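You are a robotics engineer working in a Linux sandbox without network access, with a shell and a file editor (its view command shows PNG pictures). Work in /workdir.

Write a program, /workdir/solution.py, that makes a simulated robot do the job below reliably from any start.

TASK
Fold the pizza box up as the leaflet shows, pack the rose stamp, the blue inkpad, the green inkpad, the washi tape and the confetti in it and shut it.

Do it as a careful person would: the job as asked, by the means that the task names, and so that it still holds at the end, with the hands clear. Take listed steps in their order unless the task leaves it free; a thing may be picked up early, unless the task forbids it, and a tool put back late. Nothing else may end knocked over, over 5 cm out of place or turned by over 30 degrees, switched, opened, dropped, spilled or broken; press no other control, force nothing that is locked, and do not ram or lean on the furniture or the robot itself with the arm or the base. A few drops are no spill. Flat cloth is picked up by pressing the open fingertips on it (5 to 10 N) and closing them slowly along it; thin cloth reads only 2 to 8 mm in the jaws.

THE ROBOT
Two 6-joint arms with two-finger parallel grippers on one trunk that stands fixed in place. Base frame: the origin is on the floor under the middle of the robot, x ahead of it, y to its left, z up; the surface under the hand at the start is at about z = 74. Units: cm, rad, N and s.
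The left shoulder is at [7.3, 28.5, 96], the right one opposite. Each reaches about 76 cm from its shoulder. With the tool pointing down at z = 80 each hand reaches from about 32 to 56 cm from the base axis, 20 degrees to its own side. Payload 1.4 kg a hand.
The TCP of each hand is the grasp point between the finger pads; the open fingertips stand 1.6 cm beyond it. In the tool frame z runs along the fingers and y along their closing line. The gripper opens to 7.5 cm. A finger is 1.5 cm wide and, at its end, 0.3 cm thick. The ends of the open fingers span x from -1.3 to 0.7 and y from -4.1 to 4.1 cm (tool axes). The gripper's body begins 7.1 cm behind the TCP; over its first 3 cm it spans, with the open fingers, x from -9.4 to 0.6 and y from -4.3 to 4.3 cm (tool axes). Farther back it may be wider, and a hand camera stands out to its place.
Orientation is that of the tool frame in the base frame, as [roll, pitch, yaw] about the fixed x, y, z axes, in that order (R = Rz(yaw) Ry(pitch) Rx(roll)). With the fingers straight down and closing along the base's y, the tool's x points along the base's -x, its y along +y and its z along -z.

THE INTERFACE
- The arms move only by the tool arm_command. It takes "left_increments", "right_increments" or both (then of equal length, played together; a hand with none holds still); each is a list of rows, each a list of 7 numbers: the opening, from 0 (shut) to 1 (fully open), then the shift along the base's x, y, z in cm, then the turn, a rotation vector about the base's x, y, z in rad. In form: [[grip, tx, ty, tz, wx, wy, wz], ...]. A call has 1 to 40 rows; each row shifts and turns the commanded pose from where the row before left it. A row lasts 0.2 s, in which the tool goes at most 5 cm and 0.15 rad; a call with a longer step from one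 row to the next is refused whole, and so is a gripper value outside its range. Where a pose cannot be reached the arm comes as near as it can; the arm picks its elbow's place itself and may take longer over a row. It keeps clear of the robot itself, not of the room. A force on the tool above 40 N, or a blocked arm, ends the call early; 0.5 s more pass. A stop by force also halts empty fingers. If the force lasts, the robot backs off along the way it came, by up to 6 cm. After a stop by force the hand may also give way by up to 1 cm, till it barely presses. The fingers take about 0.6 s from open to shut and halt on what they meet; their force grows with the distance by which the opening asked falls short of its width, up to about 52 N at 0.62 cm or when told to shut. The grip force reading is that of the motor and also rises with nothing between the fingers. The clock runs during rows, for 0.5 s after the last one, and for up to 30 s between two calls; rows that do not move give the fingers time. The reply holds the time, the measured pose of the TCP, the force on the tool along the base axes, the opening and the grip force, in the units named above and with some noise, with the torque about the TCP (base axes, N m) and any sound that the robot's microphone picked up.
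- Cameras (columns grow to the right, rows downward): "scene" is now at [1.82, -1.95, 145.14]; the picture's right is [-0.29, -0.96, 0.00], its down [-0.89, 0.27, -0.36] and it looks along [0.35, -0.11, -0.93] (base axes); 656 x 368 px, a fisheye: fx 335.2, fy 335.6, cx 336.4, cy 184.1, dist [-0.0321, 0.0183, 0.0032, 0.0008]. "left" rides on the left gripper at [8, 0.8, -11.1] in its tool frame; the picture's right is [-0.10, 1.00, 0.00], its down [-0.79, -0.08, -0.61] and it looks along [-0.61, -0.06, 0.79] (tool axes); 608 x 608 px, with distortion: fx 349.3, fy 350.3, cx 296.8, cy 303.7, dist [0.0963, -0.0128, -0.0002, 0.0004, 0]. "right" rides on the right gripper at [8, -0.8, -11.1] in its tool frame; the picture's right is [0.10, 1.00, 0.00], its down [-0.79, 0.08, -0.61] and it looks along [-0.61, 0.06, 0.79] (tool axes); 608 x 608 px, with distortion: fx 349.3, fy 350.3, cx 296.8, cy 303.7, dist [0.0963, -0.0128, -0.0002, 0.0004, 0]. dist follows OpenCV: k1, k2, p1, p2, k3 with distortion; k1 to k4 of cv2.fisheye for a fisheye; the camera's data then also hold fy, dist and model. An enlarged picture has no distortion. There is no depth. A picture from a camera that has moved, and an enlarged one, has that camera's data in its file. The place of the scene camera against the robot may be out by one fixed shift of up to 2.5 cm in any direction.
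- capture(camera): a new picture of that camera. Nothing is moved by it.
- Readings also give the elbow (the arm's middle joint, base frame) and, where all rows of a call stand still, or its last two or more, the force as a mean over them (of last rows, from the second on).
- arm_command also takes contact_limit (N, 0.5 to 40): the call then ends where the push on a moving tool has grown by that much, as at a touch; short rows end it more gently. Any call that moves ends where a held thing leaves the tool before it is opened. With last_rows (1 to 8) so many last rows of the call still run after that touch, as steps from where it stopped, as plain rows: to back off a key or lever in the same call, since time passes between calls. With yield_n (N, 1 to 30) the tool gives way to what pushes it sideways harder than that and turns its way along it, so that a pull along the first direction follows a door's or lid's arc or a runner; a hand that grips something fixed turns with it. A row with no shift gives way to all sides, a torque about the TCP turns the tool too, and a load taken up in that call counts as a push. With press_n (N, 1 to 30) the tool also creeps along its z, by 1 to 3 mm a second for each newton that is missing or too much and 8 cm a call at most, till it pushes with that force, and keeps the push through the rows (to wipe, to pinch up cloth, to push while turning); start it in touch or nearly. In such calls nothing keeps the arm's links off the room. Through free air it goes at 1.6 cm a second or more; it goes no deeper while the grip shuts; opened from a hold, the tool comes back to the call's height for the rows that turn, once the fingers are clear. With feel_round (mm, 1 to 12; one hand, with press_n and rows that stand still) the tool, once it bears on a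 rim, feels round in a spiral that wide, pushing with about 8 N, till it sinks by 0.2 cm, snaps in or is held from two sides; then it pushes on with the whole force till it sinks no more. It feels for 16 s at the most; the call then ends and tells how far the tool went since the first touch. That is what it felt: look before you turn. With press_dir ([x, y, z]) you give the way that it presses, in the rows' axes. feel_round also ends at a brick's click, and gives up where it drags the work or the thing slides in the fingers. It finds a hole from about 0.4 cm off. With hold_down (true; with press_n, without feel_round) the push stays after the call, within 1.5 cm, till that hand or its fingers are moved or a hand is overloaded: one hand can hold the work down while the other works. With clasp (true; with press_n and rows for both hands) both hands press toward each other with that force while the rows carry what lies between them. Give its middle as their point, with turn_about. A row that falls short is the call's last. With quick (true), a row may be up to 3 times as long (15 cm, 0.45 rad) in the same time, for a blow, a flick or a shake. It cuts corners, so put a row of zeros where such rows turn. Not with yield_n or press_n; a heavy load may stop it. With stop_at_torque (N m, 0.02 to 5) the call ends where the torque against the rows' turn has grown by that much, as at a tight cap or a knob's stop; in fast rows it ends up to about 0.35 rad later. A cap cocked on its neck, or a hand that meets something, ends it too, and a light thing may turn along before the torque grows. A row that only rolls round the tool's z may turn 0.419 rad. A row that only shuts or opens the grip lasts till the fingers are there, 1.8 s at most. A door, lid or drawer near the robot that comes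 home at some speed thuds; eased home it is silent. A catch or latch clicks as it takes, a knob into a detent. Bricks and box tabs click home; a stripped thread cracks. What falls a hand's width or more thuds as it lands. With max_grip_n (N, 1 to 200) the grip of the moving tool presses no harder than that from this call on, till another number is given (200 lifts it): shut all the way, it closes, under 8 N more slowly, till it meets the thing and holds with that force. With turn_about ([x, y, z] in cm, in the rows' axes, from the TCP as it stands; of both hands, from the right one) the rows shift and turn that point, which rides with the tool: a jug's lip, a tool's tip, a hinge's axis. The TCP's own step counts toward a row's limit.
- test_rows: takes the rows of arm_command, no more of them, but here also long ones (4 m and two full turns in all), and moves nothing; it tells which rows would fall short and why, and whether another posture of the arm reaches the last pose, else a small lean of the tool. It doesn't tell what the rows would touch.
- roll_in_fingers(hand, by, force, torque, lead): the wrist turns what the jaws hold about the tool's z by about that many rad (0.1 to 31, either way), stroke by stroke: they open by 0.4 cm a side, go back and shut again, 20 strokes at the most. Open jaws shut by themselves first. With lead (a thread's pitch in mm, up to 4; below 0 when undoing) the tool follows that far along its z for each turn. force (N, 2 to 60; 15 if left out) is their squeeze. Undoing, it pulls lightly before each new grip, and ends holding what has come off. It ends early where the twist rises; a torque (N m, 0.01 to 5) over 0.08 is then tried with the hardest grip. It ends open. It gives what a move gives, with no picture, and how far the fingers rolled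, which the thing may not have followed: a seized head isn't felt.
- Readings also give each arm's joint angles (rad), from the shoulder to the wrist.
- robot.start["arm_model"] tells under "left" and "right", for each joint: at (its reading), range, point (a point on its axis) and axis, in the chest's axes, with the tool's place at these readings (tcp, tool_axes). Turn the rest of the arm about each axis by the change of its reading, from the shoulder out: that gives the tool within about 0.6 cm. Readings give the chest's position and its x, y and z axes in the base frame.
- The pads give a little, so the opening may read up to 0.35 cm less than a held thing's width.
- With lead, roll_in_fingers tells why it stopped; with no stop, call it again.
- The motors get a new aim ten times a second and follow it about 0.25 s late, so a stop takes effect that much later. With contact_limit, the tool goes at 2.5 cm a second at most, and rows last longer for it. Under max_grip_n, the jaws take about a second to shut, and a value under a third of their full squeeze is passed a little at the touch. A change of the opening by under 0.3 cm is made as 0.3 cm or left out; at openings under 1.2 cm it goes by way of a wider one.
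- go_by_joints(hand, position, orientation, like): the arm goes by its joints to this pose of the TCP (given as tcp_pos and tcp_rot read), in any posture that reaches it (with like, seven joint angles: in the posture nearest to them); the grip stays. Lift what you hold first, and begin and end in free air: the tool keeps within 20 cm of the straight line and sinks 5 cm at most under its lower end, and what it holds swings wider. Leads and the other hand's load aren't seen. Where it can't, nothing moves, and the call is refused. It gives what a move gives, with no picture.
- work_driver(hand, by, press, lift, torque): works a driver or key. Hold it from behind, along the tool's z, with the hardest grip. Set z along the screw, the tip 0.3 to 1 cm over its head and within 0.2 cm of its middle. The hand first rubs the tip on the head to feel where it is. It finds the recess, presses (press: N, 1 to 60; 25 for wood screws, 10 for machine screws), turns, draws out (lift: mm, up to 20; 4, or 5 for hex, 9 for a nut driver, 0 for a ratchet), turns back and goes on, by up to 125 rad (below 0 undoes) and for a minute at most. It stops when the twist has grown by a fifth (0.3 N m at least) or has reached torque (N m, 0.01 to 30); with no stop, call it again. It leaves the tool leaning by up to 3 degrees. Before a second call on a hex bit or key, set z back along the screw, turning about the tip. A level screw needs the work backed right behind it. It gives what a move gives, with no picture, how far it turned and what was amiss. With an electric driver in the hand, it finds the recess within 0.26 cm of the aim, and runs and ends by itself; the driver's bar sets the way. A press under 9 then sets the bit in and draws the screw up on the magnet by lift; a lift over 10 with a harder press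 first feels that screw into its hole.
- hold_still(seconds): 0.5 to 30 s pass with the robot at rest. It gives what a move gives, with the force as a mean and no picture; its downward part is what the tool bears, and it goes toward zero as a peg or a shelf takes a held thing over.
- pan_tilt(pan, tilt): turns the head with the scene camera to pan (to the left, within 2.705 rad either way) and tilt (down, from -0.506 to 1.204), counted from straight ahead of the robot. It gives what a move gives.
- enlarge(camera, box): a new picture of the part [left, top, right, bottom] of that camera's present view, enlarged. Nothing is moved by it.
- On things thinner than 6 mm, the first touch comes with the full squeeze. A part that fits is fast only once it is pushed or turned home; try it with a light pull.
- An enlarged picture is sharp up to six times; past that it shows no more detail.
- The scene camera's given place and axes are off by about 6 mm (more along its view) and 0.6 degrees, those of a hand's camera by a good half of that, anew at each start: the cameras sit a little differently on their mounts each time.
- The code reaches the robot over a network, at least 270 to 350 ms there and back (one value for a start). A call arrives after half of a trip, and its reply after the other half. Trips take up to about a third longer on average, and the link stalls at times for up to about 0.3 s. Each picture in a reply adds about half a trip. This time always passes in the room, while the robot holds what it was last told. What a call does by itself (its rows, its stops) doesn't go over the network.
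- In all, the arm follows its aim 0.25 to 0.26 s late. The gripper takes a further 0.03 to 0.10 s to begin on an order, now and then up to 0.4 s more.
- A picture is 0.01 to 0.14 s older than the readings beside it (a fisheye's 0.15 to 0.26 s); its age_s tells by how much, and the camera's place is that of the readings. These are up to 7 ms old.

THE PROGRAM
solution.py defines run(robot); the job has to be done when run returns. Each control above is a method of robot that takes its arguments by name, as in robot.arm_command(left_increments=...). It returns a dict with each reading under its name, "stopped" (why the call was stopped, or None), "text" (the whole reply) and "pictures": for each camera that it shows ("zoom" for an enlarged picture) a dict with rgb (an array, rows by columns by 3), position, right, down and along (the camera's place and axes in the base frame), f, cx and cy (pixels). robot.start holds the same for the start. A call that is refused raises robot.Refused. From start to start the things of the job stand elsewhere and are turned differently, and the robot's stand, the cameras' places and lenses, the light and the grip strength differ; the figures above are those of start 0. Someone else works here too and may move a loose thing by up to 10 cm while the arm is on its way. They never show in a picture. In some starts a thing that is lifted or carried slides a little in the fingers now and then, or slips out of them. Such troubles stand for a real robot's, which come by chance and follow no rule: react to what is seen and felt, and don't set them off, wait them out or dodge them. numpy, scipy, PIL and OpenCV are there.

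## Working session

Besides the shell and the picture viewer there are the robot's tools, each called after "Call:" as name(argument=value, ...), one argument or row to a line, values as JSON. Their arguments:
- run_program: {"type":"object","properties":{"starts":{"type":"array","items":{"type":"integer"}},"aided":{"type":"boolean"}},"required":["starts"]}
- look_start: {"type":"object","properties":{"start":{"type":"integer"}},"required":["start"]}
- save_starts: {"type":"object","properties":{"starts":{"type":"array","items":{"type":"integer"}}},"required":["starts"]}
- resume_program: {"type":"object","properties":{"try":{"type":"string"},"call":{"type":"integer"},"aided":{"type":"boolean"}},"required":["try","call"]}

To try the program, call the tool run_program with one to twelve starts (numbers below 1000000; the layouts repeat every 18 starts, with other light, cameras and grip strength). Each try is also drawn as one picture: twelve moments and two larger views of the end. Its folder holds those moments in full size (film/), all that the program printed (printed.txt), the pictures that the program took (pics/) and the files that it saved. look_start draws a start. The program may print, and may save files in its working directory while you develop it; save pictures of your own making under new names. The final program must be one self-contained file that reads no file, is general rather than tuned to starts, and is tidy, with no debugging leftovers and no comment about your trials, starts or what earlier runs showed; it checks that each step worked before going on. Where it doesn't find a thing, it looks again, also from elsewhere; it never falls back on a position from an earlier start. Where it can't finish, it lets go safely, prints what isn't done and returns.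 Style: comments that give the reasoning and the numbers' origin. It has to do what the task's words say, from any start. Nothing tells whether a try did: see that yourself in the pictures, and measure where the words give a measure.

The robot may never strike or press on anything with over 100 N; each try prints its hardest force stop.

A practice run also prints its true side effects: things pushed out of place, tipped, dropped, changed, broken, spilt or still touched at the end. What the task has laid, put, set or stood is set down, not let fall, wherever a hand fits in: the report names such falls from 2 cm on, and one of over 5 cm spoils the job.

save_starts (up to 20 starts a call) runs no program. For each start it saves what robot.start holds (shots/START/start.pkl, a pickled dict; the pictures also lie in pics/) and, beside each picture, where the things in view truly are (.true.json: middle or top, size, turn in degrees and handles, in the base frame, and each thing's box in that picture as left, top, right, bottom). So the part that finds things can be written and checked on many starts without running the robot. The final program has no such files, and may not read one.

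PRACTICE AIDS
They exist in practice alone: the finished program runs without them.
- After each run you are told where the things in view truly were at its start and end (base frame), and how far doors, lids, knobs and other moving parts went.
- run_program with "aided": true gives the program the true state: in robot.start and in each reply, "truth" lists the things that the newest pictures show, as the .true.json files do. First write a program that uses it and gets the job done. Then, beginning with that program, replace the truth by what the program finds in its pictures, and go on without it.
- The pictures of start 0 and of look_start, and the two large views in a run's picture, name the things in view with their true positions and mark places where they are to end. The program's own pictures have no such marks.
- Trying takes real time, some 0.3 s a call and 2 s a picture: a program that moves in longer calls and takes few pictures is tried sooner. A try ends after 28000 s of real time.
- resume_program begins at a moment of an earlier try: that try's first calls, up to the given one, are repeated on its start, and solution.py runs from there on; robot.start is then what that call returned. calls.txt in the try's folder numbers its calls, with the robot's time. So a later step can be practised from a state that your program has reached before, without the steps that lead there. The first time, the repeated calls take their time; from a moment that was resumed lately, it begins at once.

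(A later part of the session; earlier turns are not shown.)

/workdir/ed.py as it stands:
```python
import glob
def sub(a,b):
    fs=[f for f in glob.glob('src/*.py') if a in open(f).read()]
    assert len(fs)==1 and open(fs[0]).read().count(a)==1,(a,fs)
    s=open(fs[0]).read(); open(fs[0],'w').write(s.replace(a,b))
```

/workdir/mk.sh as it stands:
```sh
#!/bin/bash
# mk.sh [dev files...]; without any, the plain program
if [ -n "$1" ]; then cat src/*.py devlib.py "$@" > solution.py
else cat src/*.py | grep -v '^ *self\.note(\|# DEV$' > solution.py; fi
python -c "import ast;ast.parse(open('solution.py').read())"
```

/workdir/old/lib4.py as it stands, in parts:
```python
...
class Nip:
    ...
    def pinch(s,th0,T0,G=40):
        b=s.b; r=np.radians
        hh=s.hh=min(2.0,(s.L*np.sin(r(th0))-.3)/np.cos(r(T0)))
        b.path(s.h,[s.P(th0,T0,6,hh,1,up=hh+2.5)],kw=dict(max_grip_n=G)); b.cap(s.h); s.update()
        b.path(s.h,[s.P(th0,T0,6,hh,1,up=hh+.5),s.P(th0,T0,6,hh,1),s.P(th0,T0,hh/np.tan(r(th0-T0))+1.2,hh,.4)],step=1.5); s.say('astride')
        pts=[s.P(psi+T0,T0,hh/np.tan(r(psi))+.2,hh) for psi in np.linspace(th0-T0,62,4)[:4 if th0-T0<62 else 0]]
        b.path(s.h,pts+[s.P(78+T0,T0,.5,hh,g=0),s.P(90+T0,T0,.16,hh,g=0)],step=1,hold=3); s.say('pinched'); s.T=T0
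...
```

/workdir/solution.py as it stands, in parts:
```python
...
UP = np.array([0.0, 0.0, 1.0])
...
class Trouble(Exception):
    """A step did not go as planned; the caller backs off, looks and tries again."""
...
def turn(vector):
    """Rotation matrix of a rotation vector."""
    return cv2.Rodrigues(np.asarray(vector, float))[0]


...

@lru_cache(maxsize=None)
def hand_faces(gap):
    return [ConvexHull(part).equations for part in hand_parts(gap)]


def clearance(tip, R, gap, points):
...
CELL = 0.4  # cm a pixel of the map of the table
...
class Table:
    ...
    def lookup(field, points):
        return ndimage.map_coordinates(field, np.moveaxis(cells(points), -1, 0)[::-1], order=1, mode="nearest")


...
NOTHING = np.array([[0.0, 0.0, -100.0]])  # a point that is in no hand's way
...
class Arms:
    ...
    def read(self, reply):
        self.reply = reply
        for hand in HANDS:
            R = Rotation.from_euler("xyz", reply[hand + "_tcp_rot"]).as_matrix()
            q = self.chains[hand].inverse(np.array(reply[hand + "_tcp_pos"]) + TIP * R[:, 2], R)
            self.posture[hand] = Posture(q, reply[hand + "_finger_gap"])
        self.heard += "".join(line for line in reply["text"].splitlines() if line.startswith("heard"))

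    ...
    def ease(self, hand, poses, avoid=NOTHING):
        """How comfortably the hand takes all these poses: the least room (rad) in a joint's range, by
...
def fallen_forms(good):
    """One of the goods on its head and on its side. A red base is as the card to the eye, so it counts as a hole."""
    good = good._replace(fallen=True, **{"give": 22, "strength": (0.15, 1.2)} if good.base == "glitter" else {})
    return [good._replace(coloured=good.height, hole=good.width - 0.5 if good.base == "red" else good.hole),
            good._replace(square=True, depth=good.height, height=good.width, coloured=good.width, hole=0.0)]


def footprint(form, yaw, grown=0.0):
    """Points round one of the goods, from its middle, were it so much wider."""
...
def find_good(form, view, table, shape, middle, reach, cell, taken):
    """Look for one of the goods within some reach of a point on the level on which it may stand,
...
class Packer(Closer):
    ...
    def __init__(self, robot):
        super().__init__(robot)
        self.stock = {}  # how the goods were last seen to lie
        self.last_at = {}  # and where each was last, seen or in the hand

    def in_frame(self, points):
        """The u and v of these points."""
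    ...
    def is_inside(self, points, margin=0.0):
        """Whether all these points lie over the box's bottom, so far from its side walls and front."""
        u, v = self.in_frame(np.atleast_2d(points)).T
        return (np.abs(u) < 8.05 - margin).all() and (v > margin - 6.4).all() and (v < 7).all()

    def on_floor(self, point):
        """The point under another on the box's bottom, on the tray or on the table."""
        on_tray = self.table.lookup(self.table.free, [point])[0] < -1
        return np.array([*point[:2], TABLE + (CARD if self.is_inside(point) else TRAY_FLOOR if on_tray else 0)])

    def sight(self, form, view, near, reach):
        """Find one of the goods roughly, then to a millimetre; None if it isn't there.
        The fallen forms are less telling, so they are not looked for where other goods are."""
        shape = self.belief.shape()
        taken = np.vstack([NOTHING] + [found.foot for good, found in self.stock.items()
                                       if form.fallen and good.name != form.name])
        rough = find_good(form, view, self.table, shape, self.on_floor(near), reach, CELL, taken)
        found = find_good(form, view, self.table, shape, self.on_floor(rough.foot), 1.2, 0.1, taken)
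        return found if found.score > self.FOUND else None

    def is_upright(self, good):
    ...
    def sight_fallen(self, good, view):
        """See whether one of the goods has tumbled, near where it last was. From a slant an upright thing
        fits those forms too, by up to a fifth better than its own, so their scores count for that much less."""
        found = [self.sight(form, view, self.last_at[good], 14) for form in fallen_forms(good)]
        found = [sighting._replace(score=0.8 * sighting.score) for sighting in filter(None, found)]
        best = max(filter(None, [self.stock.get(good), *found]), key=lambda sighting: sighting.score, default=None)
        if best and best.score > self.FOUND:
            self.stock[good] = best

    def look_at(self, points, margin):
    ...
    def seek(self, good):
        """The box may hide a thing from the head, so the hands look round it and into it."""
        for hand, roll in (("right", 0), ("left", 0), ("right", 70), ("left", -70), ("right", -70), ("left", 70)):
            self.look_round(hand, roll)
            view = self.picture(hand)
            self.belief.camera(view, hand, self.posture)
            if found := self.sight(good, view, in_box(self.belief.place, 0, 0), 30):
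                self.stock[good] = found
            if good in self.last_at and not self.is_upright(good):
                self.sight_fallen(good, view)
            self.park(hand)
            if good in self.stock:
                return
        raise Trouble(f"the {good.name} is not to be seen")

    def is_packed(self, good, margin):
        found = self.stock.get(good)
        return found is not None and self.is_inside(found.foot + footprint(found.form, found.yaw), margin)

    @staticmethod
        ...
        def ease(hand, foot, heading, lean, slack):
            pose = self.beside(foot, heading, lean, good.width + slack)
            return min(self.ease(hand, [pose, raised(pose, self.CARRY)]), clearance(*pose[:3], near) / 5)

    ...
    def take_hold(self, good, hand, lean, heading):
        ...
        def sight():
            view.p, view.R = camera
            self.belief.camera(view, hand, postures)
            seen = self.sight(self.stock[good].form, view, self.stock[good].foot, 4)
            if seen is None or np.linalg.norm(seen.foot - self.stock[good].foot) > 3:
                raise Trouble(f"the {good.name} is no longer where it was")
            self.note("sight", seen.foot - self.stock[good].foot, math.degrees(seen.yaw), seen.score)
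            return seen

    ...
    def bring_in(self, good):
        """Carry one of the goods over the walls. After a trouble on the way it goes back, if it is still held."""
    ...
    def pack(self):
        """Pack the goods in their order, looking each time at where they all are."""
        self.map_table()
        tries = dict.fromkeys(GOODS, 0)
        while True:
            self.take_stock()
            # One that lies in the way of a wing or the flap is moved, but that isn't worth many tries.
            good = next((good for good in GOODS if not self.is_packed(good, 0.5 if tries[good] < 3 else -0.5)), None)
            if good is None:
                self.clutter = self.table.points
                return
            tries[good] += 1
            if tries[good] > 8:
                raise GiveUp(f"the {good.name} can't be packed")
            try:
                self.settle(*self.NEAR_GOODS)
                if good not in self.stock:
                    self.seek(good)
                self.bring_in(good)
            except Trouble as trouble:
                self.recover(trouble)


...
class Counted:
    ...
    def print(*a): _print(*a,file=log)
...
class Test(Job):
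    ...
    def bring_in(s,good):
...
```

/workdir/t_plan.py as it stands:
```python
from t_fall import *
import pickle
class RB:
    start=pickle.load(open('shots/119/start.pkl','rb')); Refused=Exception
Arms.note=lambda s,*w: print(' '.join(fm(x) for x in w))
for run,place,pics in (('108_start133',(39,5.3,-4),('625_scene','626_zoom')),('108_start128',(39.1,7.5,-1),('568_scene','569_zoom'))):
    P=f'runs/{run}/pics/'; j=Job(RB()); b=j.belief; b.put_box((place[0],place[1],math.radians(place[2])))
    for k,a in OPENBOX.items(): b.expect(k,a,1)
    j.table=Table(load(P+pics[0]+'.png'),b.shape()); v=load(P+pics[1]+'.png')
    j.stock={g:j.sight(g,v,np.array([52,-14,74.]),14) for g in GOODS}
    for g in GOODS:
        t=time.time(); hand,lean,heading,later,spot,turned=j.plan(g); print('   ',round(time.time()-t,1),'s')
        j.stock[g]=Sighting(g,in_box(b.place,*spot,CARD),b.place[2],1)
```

```bash
cd /workdir && python - <<'E'
from ed import sub
sub('''    """One of the goods on its head and on its side. A red base is as the card to the eye, so it counts as a hole."""
    good = good._replace(fallen=True, **{"give": 22, "strength": (0.15, 1.2)} if good.base == "glitter" else {})
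    return [good._replace(coloured=good.height, hole=good.width - 0.5 if good.base == "red" else good.hole),
            good._replace(square=True, depth=good.height, height=good.width, coloured=good.width, hole=0.0)]
''','''    """One of the goods on its head and on its side. The stamp's red base looks like the card, so it counts
    as a hole, or as no side at all; the card's light reddens its wood. The glitter is paler than its lid."""
    colours = {"red": {"hue": -53, "give": 23, "strength": (0.1, 0.6)}, "glitter": {"give": 22, "strength": (0.15, 1)}}
    good = good._replace(fallen=True, **colours.get(good.base, {}))
    on_head = good._replace(coloured=good.height)
    on_side = good._replace(square=True, depth=good.height, height=good.width, coloured=good.width, hole=0.0)
    if good.base == "red":
        return [on_head._replace(hole=good.width - 0.4), on_side, on_side._replace(coloured=0.3)]
    return [on_head, on_side]
''')
sub('''    def sight(self, form, view, near, reach):
        """Find one of the goods roughly, then to a millimetre; None if it isn't there.
        The fallen forms are less telling, so they are not looked for where other goods are."""
        shape = self.belief.shape()
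        taken = np.vstack([NOTHING] + [found.foot for good, found in self.stock.items()
                                       if form.fallen and good.name != form.name])
        rough = find_good(form, view, self.table, shape, self.on_floor(near), reach, CELL, taken)
        found = find_good(form, view, self.table, shape, self.on_floor(rough.foot), 1.2, 0.1, taken)
        return found if found.score > self.FOUND else None
''','''    def sight(self, good, view, near, reach, fallen=False):
        """Find one of the goods roughly, then to a millimetre; None if it isn't there.

        The fallen forms are less telling, so they are not looked for where other goods are. From a slant an
        upright thing fits them too, by up to a fifth better than its own, so their scores count for less."""
        def find(form):
            rough = find_good(form, view, self.table, shape, self.on_floor(near), reach, CELL, taken)
            return find_good(form, view, self.table, shape, self.on_floor(rough.foot), 1.2, 0.1, taken)

        shape = self.belief.shape()
        taken = np.vstack([NOTHING] + [entry.foot for key, entry in self.stock.items() if fallen and key != good])
        found = max(map(find, fallen_forms(good) if fallen else [good]), key=lambda sighting: sighting.score)
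        score = found.score * (0.8 if fallen else 1)
        return found._replace(score=score) if score > self.FOUND else None
''')
sub('''        """See whether one of the goods has tumbled, near where it last was. From a slant an upright thing
        fits those forms too, by up to a fifth better than its own, so their scores count for that much less."""
        found = [self.sight(form, view, self.last_at[good], 14) for form in fallen_forms(good)]
        found = [sighting._replace(score=0.8 * sighting.score) for sighting in filter(None, found)]
        best = max(filter(None, [self.stock.get(good), *found]), key=lambda sighting: sighting.score, default=None)
        if best and best.score > self.FOUND:
            self.stock[good] = best
''','''        """See whether one of the goods has tumbled, near where it last was."""
        found = self.sight(good, view, self.last_at[good], 14, fallen=True)
        if found and (good not in self.stock or found.score > self.stock[good].score):
            self.stock[good] = found
''')
sub('''            seen = self.sight(self.stock[good].form, view, self.stock[good].foot, 4)''','''            seen = self.sight(good, view, self.stock[good].foot, 4, self.stock[good].form.fallen)''')
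sub('''        """The box may hide a thing from the head, so the hands look round it and into it."""''','''        """The box may hide a thing from the head, so the hands look round it and into it.
        One that is nowhere about and was last over the box can only lie hidden in it."""''')
sub('''        raise Trouble(f"the {good.name} is not to be seen")

    def is_packed(self, good, margin):
        found = self.stock.get(good)
        return found is not None and self.is_inside(found.foot + footprint(found.form, found.yaw), margin)
''','''        if not self.is_inside(self.last_at.get(good, NOTHING)):
            raise Trouble(f"the {good.name} is not to be seen")
        print(f"the {good.name} is not to be seen, but it has gone into the box")
        self.hidden.add(good)

    def is_packed(self, good, margin):
        if found := self.stock.get(good):
            return self.is_inside(found.foot + footprint(found.form, found.yaw), margin)
        return good in self.hidden
''')
sub('''        self.last_at = {}  # and where each was last, seen or in the hand
''','''        self.last_at = {}  # and where each was last, seen or in the hand
        self.hidden = set()  # those that lie in the box out of sight
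''')
sub('''                    self.seek(good)
                self.bring_in(good)
''','''                    self.seek(good)
                if good in self.stock:
                    self.bring_in(good)
''')
sub('''        @lru_cache(maxsize=None)
        def pick(hand, lean):
            headings = found.yaw + np.radians(np.arange(0, 360, 90 if found.form.square else 30))
            return max((ease(hand, found.foot, heading, lean, 2), heading) for heading in headings)
''','''        def off_rim(heading):
            """Whether both fingers come down on the thing's side of the tray's rim, which they would else pinch."""
            reach = turn(heading * UP)[:, 1] * (good.width / 2 + 1.5)
            return abs(np.sign(self.table.lookup(self.table.free, found.foot + np.outer((-1, 0, 1), reach))).sum()) == 3

        @lru_cache(maxsize=None)
        def pick(hand, lean):
            headings = found.yaw + np.radians(np.arange(0, 360, 90 if found.form.square else 30))
            return max(((ease(hand, found.foot, heading, lean, 2), heading) for heading in headings),
                       key=lambda rated: (rated[0] > 0.1 and off_rim(rated[1]), rated[0]))
''')
E
python - <<'E'
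s=open('/workdir/t_plan.py').read()
s=s.replace("j.sight(g,v,np.array([52,-14,74.]),14) for","j.sight(g,v,np.array([52,-14,74.]),14) for")
open('/workdir/t_plan.py','w').write(s)
E
./mk.sh && python unused.py | grep -v spacing; awk 'length>120' solution.py; python t_fall2.py; python t_plan.py | grep plan
```

```text
DEV 0
note( 0
LAST 0
trial 0
earlier 0
truth 0
art124/pics/087_zoom  rose s 0.22/0.26 [36.9 -8] 3 | 0.59/0.78 [36.9 -8] 0 | 0.29/0.30 [35.7 -7.8] 96 | 0.45/0.45 [34.2 -7.6] 87  T (36, -7.2, 1, 'head')
art124/pics/117_zoom  rose s 0.12/0.08 [43.1 18.6] 0 | 0.63/0.71 [43.2 18.7] 3 | 0.20/0.26 [41.2 18.1] 90 | 0.36/0.48 [40.2 18] 93  T (41.9, 19.5, 1, 'head')
rt124/pics/121_right  rose s 0.06/0.06 [41.6 17.9] 0 | 0.67/0.74 [41.8 19.1] 0 | 0.28/0.32 [40.6 16.5] 120 | 0.53/0.57 [40.2 14.8] 168  T (41.9, 19.5, 1, 'head')
art124/pics/125_left  rose s 0.10/0.07 [41.6 20.1] 3 | 0.57/0.69 [41.5 20] 3 | 0.20/0.23 [40.3 20] 93 | 0.29/0.29 [39.5 20] 90  T (41.9, 19.5, 1, 'head')
art137/pics/087_zoom  rose s 0.41/0.42 [42.5 -4.6] 78 | 0.36/0.39 [44.3 -5.8] 54 | 0.60/0.67 [41.4 -4.5] 21 | 0.71/0.79 [41.3 -4.3] 30  T (37.8, -5.9, 87, 'side')
rt137/pics/091_right  rose s 0.64/0.69 [38.5 -3.2] 24 | 0.49/0.65 [39 0.5] 87 | 0.86/0.95 [37.9 -4.8] 27 | 0.62/0.64 [37.9 -4.9] 24  T (37.8, -5.9, 87, 'side')
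art137/pics/114_zoom  rose s 0.39/0.39 [42.2 -6.4] 12 | 0.34/0.60 [44.4 -6.8] 75 | 0.47/0.49 [41.5 -6.1] 69 | 0.78/0.86 [41.3 -6] 75  T (37.8, -7.6, -90, 'side')
rt137/pics/117_right  rose s 0.54/0.68 [38 -3.4] 3 | 0.36/0.52 [37.7 -0.4] 6 | 0.79/0.93 [38 -6.3] 72 | 0.66/0.70 [38.2 -6.3] 75  T (37.8, -7.6, -90, 'side')
104_zoom  rose s 0.37/0.38 [36.5 11.2] 15 | 0.24/0.27 [40 12] 18 | 0.74/0.81 [35.4 11.2] 24 | 0.71/0.79 [35.3 11.2] 27  T (35.5, 10.1, -149, 'side')
107_right  rose s 0.30/0.32 [35.1 12.3] 66 | 0.41/0.46 [35.3 13.8] 48 | 0.45/0.57 [34.8 11.9] 36 | 0.62/0.64 [33.6 9.7] 30  T (35.5, 10.1, -149, 'side')
168_zoom  rose s 0.75/0.79 [36.2 9.5] 27 | 0.45/0.52 [39.2 10.8] 18 | 0.69/0.72 [35.7 9.4] 114 | 0.64/0.70 [35.8 9.7] 120  T (36.1, 8.3, 31, 'up')
empty box  rose s 0.08/0.03 [50.6 10.8] 39 | 0.19/0.10 [35.6 9.5] 12 | 0.10/0.04 [48.1 1.9] 90 | 0.20/0.09 [48.3 2.1] 81  T 
empty box  rose s 0.58/0.52 [26.3 2.3] 48 | 0.36/0.40 [25.8 4.8] 42 | 0.64/0.50 [28.7 0.4] 108 | 0.55/0.62 [29.4 0.3] 96  T 
up in box  rose s 0.76/0.74 [40.3 9.6] 3 | 0.51/0.53 [43.6 9.9] 9 | 0.79/0.76 [39.7 9.4] 93 | 0.65/0.67 [39.8 9.2] 87  T 
plan rose stamp right 12 [12 [-0.3 3] -1.57] [0.22 4.19] 0.11
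plan blue inkpad right 24 [12 [-4.9 2.5] 3.14] [0.11 4.08] 0.05
plan green inkpad right 12 [12 [-4.9 -2.3] 3.14] [0.36 2.62] 0.06
plan washi tape right 0 [0 [0.6 -2.4] -1.57] [0.4 2.09] 0.13
plan confetti right 12 [12 [4.8 1.2] 3.14] [0.58 4.71] 0.09
plan rose stamp right 12 [12 [-0.3 3] -1.57] [0.26 4.82] 0.13
plan blue inkpad right 24 [12 [-4.9 2.5] 3.14] [0.47 3.09] 0.09
plan green inkpad right -24 [-12 [-4.9 -2.3] 3.14] [0.09 1.62] 0.05
plan washi tape right 0 [0 [0.6 -2.4] -1.57] [0.4 2.09] 0.13
plan confetti right 24 [24 [4.8 1.2] 3.14] [0.73 3.14] 0.22
```

```bash
cd /workdir && cp solution.py w/final_112a.py; cat zooms.py | head -20; ls runs/108_start122/pics/*zoom.png | wc -l; python zooms.py runs/108_start122 0 36; sed -n 118,260p src/h_crease.py
```

```text
import sys,glob,cv2,numpy as np
# every zoom picture of a run between two picture numbers
d,a,b=sys.argv[1],int(sys.argv[2]),int(sys.argv[3]); S=int(sys.argv[4]) if len(sys.argv)>4 else 190
num=lambda f:int(f.split('/')[-1].split('_')[0])
z=[f for f in sorted(glob.glob(d+'/pics/*_zoom.png'),key=num) if a<=num(f)<=b]
z=[f for k,f in enumerate(z) if k==0 or num(f)-num(z[k-1])>3]
ims=[]
for f in z:
    im=cv2.imread(f); im=cv2.resize(im,None,fx=S/max(im.shape[:2]),fy=S/max(im.shape[:2]),interpolation=cv2.INTER_AREA)
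    c=np.zeros((S,S,3),np.uint8); c[:im.shape[0],:im.shape[1]]=im
    cv2.putText(c,str(num(f)),(4,16),0,.5,(0,255,255),2); ims.append(c)
n=1520//S
while len(ims)%n: ims.append(0*ims[0])
cv2.imwrite('w/m.png',np.vstack([np.hstack(ims[k:k+n]) for k in range(0,len(ims),n)]))
63
    def lift(self, name):
        """Raise a flat panel's edge a little. One finger pins the card at the crease, the other
        closes on the panel's cut edge, and the hand tilts about the pinning finger."""
        def pinning(cut, tilt, gap, x):
            # That finger has to hold against the squeeze by friction, so it presses hard and a little inward.
            # But with over 11 N across the hand the wrist would yield so far that the arm counts as blocked.
            press = min(18, (10 if name.endswith("R") else 13) / (sin(tilt) + 0.2 * cos(tilt)))
            return cut.jaws(tilt, gap, inner=(x, CARD), on_inner=(0.2 * press, -press))

        def strokes(cut, tilt):
            return [cut.jaws(-1.7, WIDE, inner=(1.0, CARD), on_inner=(0, -12), on_outer=(0, -6)),
                    pinning(cut, tilt, 4.5, 0)]

        styles = sorted(self.styles((40,), (33,), (27,)), key=lambda style: abs(style[1]) > 20)
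        cut, tilt = self.approach("left", name, strokes, styles)
        self.land("left", strokes(cut, tilt)[0])
        gap = self.grip("left", 0, 14, hold=6)
        self.note("lift", gap, cut.fingers(self.pose("left"), gap), tilt, cut.lean)
        self.belief.expect(name, max(self.belief.angle(name), 0.4 * tilt), 7)
        self.belief.loosen(0.5, 2)
        if gap < 3:
            raise Trouble("the finger slid over the card's edge")
        x = cut.fingers(self.pose("left"), gap)[0][0]
        # The jaws go on closing as the pinning finger slips to the crease and the edge creeps up the pad.
        way = [pinning(cut, t, g, x) for t, g in np.linspace((0, gap), (tilt, gap - 0.4), 6)]
        way += [way[-1], cut.jaws(tilt, gap - 0.4, inner=(x, CARD), on_inner=(0, -3))]
        self.move("left", *[pose._replace(gap=min(gap, cut.width) - 0.9) for pose in way], hold=1)
        held = self.posture["left"].gap
        self.note("lifted", held, cut.fingers(self.pose("left"), held), self.reply["left_contact_force"])
        self.move("left", *[cut.jaws(t, g, inner=(x, z)) for t, g, z in (
            (tilt, held + 0.4, 0.45), (tilt, gap, 1.15), (tilt, WIDE, 2), (tilt / 2, WIDE, 7))], squeeze=40)

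    @staticmethod
    def astride(cut, angle, tilt, gap, depth, back=0.0, shut=False):
        """The outer finger reaches this far past the edge of a panel at an angle, and stands back from it."""
        x, z = along_panels((cut.width, angle)) - depth * ray(90 + tilt) - back * face(90 + tilt)
        return cut.jaws(tilt, gap, outer=(x, max(z, 0.25)), shut=shut)

    def take_edge(self, name, strokes_after, styles, others=()):
        """Take a panel whose edge is off the table between the jaws. They lean outward, so that
        the outer finger gets under the edge and the panel stands up as they shut."""
        def depth(cut, tilt):
            return np.clip((cut.width * sin(self.belief.angle(name)) - 0.3) / cos(tilt), 1.2, 2.0)

        def strokes(cut, tilt, *more):
            return [self.astride(cut, self.belief.angle(name), tilt, 6, depth(cut, tilt), 1),
                    *strokes_after(cut, depth(cut, tilt), *more)]

        cut, tilt, *more = self.approach("left", name, strokes, styles, 5, others)
        angle, deep = self.belief.angle(name), depth(cut, tilt)
        between = min(angle - tilt, 80)  # the angle between the panel and the pads

        def gap(between):
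            return deep * cos(between) / sin(between) + 0.2

        sinking = [self.astride(cut, angle, tilt, 6, d, 1) for d in (-0.5, *(deep - np.linspace(1.2, 0, 4)))]
        self.move("left", *sinking, self.astride(cut, angle, tilt, min(gap(between) + 1, 6), deep, 0.4), step=1.5)
        closing = [self.astride(cut, b + tilt, tilt, gap(b), deep) for b in np.linspace(between, 62, 4) if between < 62]
        self.move("left", *closing, self.astride(cut, 78 + tilt, tilt, 0.5, deep, shut=True),
                  self.astride(cut, 90 + tilt, tilt, CARD, deep, shut=True), step=1, hold=3)
        self.belief.loosen(0.7, 3)
        self.note("pinch", self.posture["left"].gap, tilt, more, cut.lean)
        if not 0.07 < self.posture["left"].gap < 0.5:
            raise Trouble("the jaws missed the card")
        return (cut, deep, tilt, *more)

    def release(self, cut, tilt, depth):
        """Open the jaws round a panel that they hold, and draw them off it. The outer finger gives
        it room to spring back, or it would shove the box away."""
        spring = max(cut.width * (cos(self.belief.angle(cut.name)) - cos(90 + tilt)), 0)
        for reach, hold in ((depth, 2), (depth - 5, 0)):
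            pose = self.astride(cut, 90 + tilt, tilt, 3.4 + spring, reach, 1.9)
            self.move("left", pose._replace(tip=pose.tip - spring * cut.plane[0]), hold=hold, beyond=0.6)
        self.belief.loosen(1, 4)

    def bend(self, name):
        """Take a raised panel by its edge and fold it some 35 degrees past upright."""
        def holding(cut, depth, *tilts):
            return [self.astride(cut, 90 + tilt, tilt, CARD, depth, shut=True) for tilt in tilts]

        styles = self.styles((-20, 38), (-12, 38), (-20, 32), (-12, 32), (-8, 27))
        cut, depth, start, tilt = self.take_edge(name, holding, styles)
        self.move("left", *holding(cut, depth, *np.linspace(start, tilt, 7)[1:]))
        self.note("bent")
        self.belief.expect(name, 0.6 * (90 + tilt) - 12, 8)
        # Let go of while bent, the card would shove the box away.
        self.move("left", *holding(cut, depth, *np.linspace(tilt, start, 5)[1:]))
        self.release(cut, start, depth)

    def nip(self, name, angle, force, spare):
        """Fold a standing panel nearly flat. The inner finger pins the card just beyond where the
        panel's edge will come down, and the outer one closes in and presses the panel over."""
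        def reach(cut):
            return float(np.clip(WIDE - 0.6 - cut.width * cos(self.belief.angle(name)), 3.0, cut.width + spare))

        def pressing(cut, pin, angle, push):
            outer = along_panels((0.57 * pin, angle), off=-CARD / 2)
            push = push * face(angle)
            return cut.span((pin, 0.3), outer, on_inner=(-push[0], -14 - push[1]), on_outer=push)

        def opened(cut, pin, tilt):
            return cut.jaws(tilt, WIDE - (tilt - 8) / 10 * pin / 5, inner=(pin, 0.2), on_inner=(0, -14))

        def strokes(cut):
            return [opened(cut, reach(cut), 8), pressing(cut, reach(cut), 120, 0)]

        cut, = self.approach("left", name, strokes, self.styles(), height=7)
        pin = reach(cut)
        angle = min(angle, 165 - 10 * (cut.width - pin))  # else the edge would meet the inner finger
        self.land("left", opened(cut, pin, 8))
        way = [opened(cut, pin, tilt) for tilt in (8, 14, 21, 27)]
        way += [pressing(cut, pin, 120, 0), pressing(cut, pin, 138, 1)]
        self.move("left", *way[1:], pressing(cut, pin, angle - 8, force / 2), hold=1)
        self.move("left", pressing(cut, pin, angle, force), hold=2)
        self.note("nip", pin, angle, force, cut.lean)
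        self.belief.expect(name, 0.6 * angle - 10, 7)
        self.move("left", pressing(cut, pin, 150, 0), *way[::-1])
        self.take_off("left", way[0])
        self.belief.loosen(0.5, 2)

    def crease(self, name, least, over=150):
        """Work on a panel till it stands by itself at the least angle, folding it over to another.

        The hand leans outward at times, so near panels need room before the robot, and far ones reach."""
        nips = 0
        for _ in tries_until(lambda: self.belief.angle(name) >= least - 0.8 * nips, 24, f"the {name} doesn't stay up"):
            angle = self.belief.angle(name)
            self.note("angle", name, angle)
            try:
                self.settle(38 if name.endswith("R") else 40, 15)
                if angle < 18:
                    self.lift(name)
                elif angle < 48:
                    self.bend(name)
                else:
                    self.nip(name, over + 3 * min(nips, 3), 5 + min(nips, 4), 0.1 + 0.15 * min(nips, 3))
                    nips += 1
            except Trouble as trouble:
                self.belief.expect(name, self.belief.angle(name), 20)
                self.recover(trouble)
            self.inspect()
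        self.note("angle", name, self.belief.angle(name))
```

View /workdir/w/m.png

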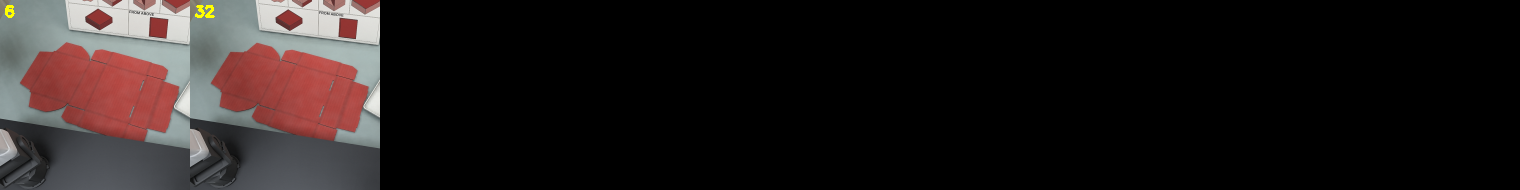

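```bash
cd /workdir && python zooms.py runs/108_start122 0 900; cp w/m.png w/m1.png; python zooms.py runs/108_start125 0 900; python -c "
import cv2,numpy as np
cv2.imwrite('w/m.png',np.vstack([cv2.imread('w/m1.png')[:950],cv2.imread('w/m.png')[:950]]))"
```

```text
(no output)
```

View /workdir/w/m.png

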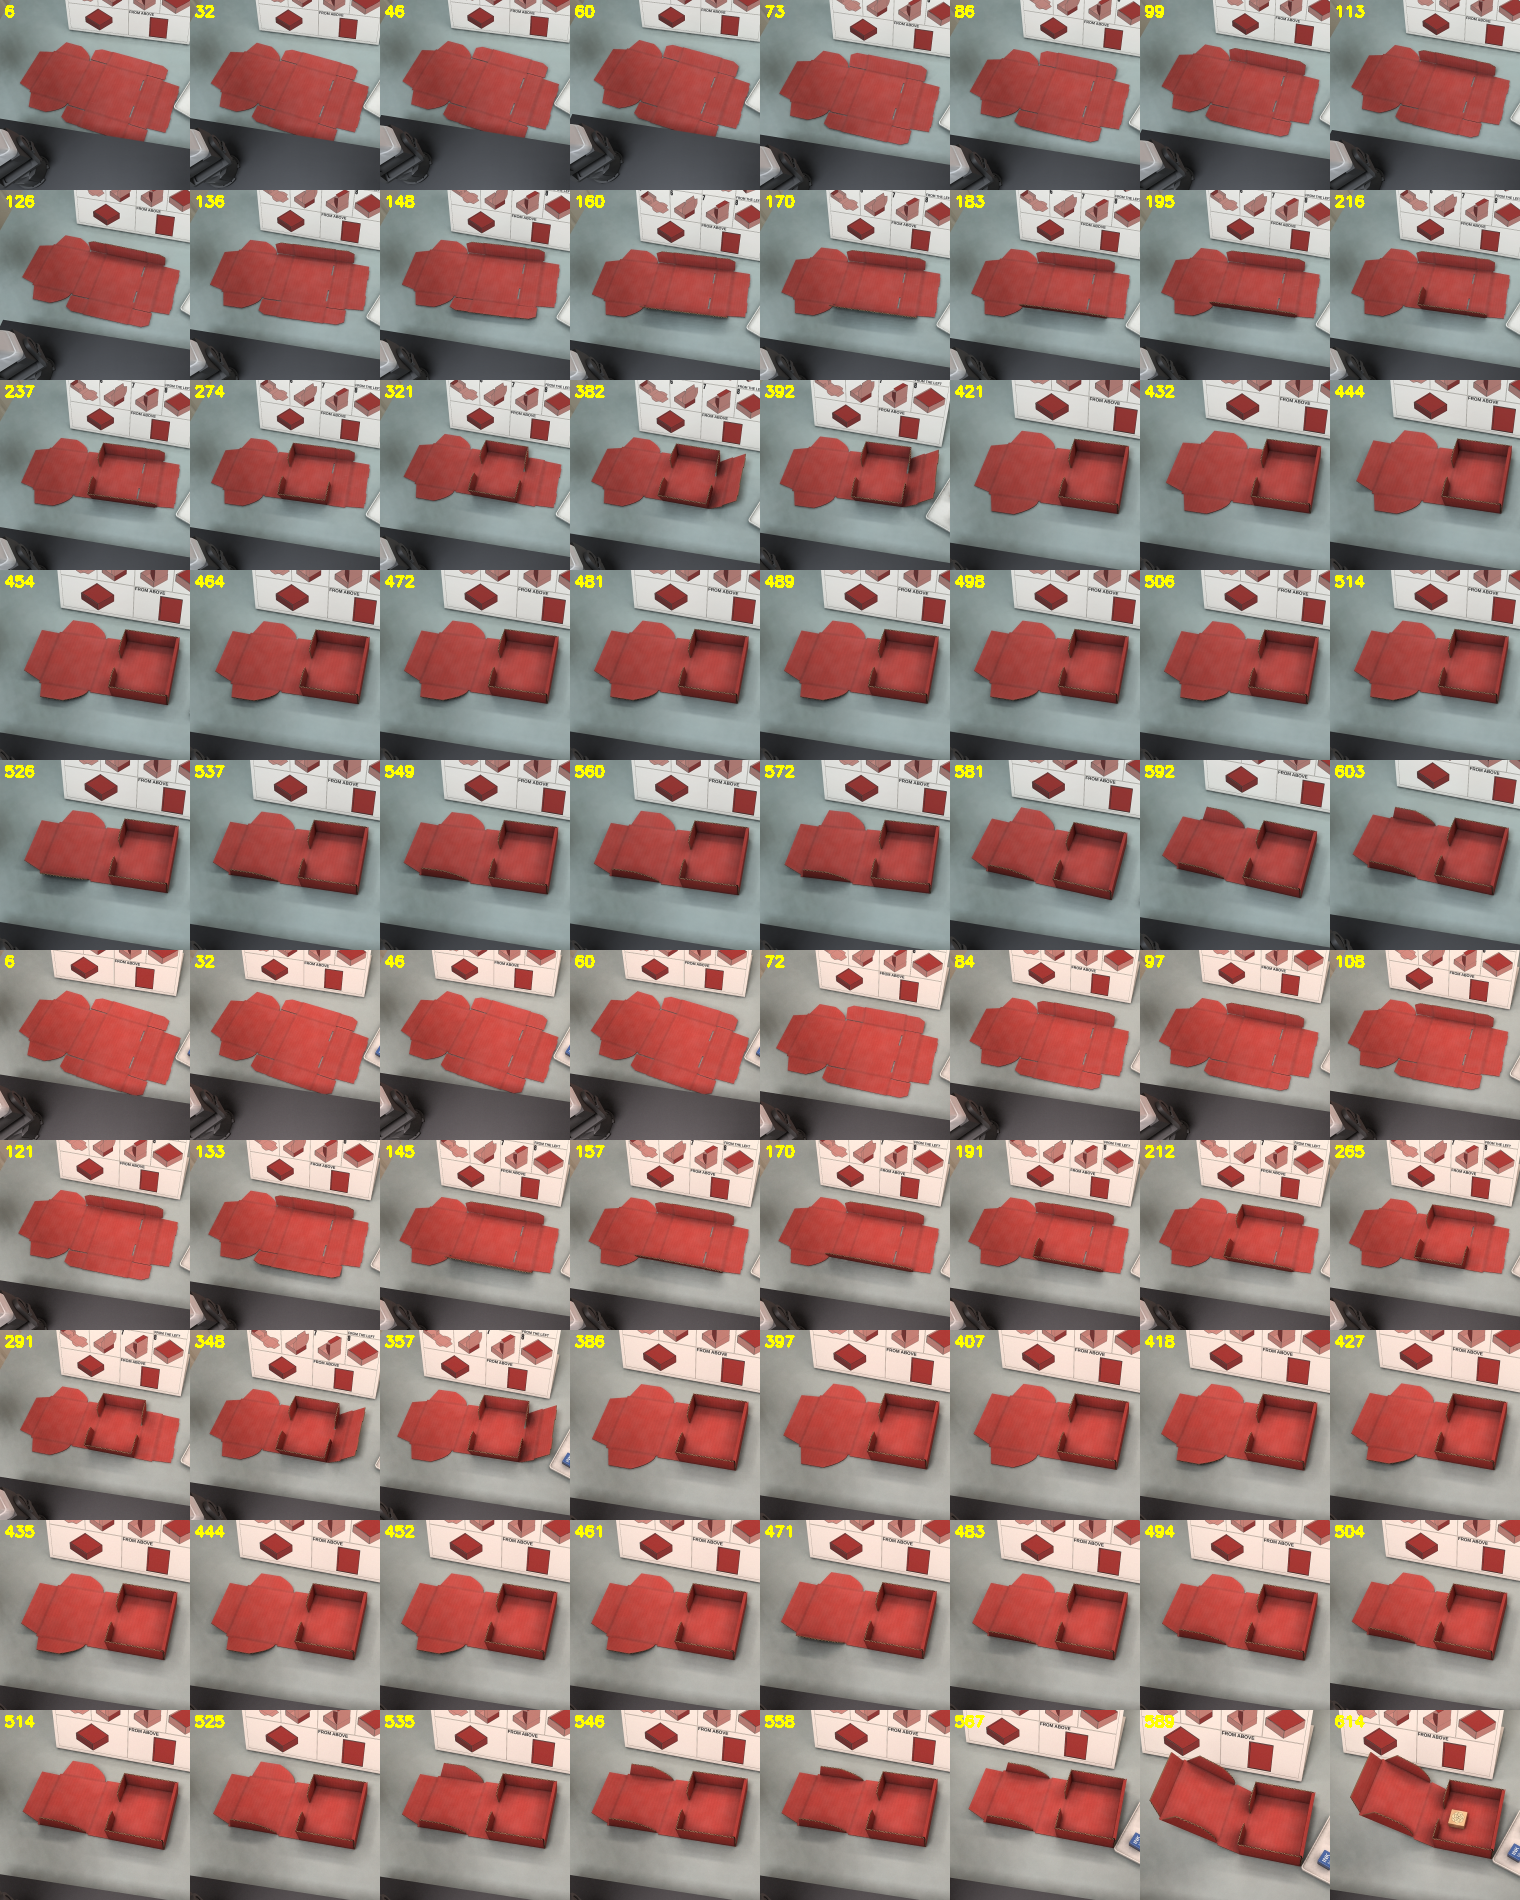

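```bash
cd /workdir; ls; wc -l solution.py src/*.py; cmp solution.py w/final_112a.py && echo same
```

```text
ck0.pkl
dev0.py
devlib.py
ed.py
ends.py
fake.py
fitc.py
fitc2.py
fitc3.py
fitc4.py
lib.py
mk.sh
mont.py
old
pics
rs.sh
runs
shots
sl.sh
sm.sh
solution.py
src
st_lift.py
start0
t1.py
t10.py
t11.py
t12.py
t13.py
t14.py
t15.py
t16.py
t17.py
t18.py
t19.py
t2.py
t20.py
t21.py
t22.py
t23.py
t3.py
t4.py
t5.py
t6.py
t7.py
t8.py
t9.py
t_fall.py
t_fall2.py
t_plan.py
unused.py
w
x1.py
x10.py
x11.py
x12.py
x13.py
x14.py
x15.py
x16.py
x17.py
x2.py
x3.py
x4.py
x5.py
x6.py
x7.py
x8.py
x9.py
zooms.py
  2536 solution.py
   206 src/a_base.py
   123 src/b_box.py
   273 src/c_vision.py
   224 src/d_belief.py
   290 src/e_arms.py
   133 src/f_eyes.py
    72 src/g_section.py
   288 src/h_crease.py
   267 src/i_tray.py
   273 src/j_lid.py
   368 src/k_goods.py
    68 src/l_run.py
  5121 total
same
```

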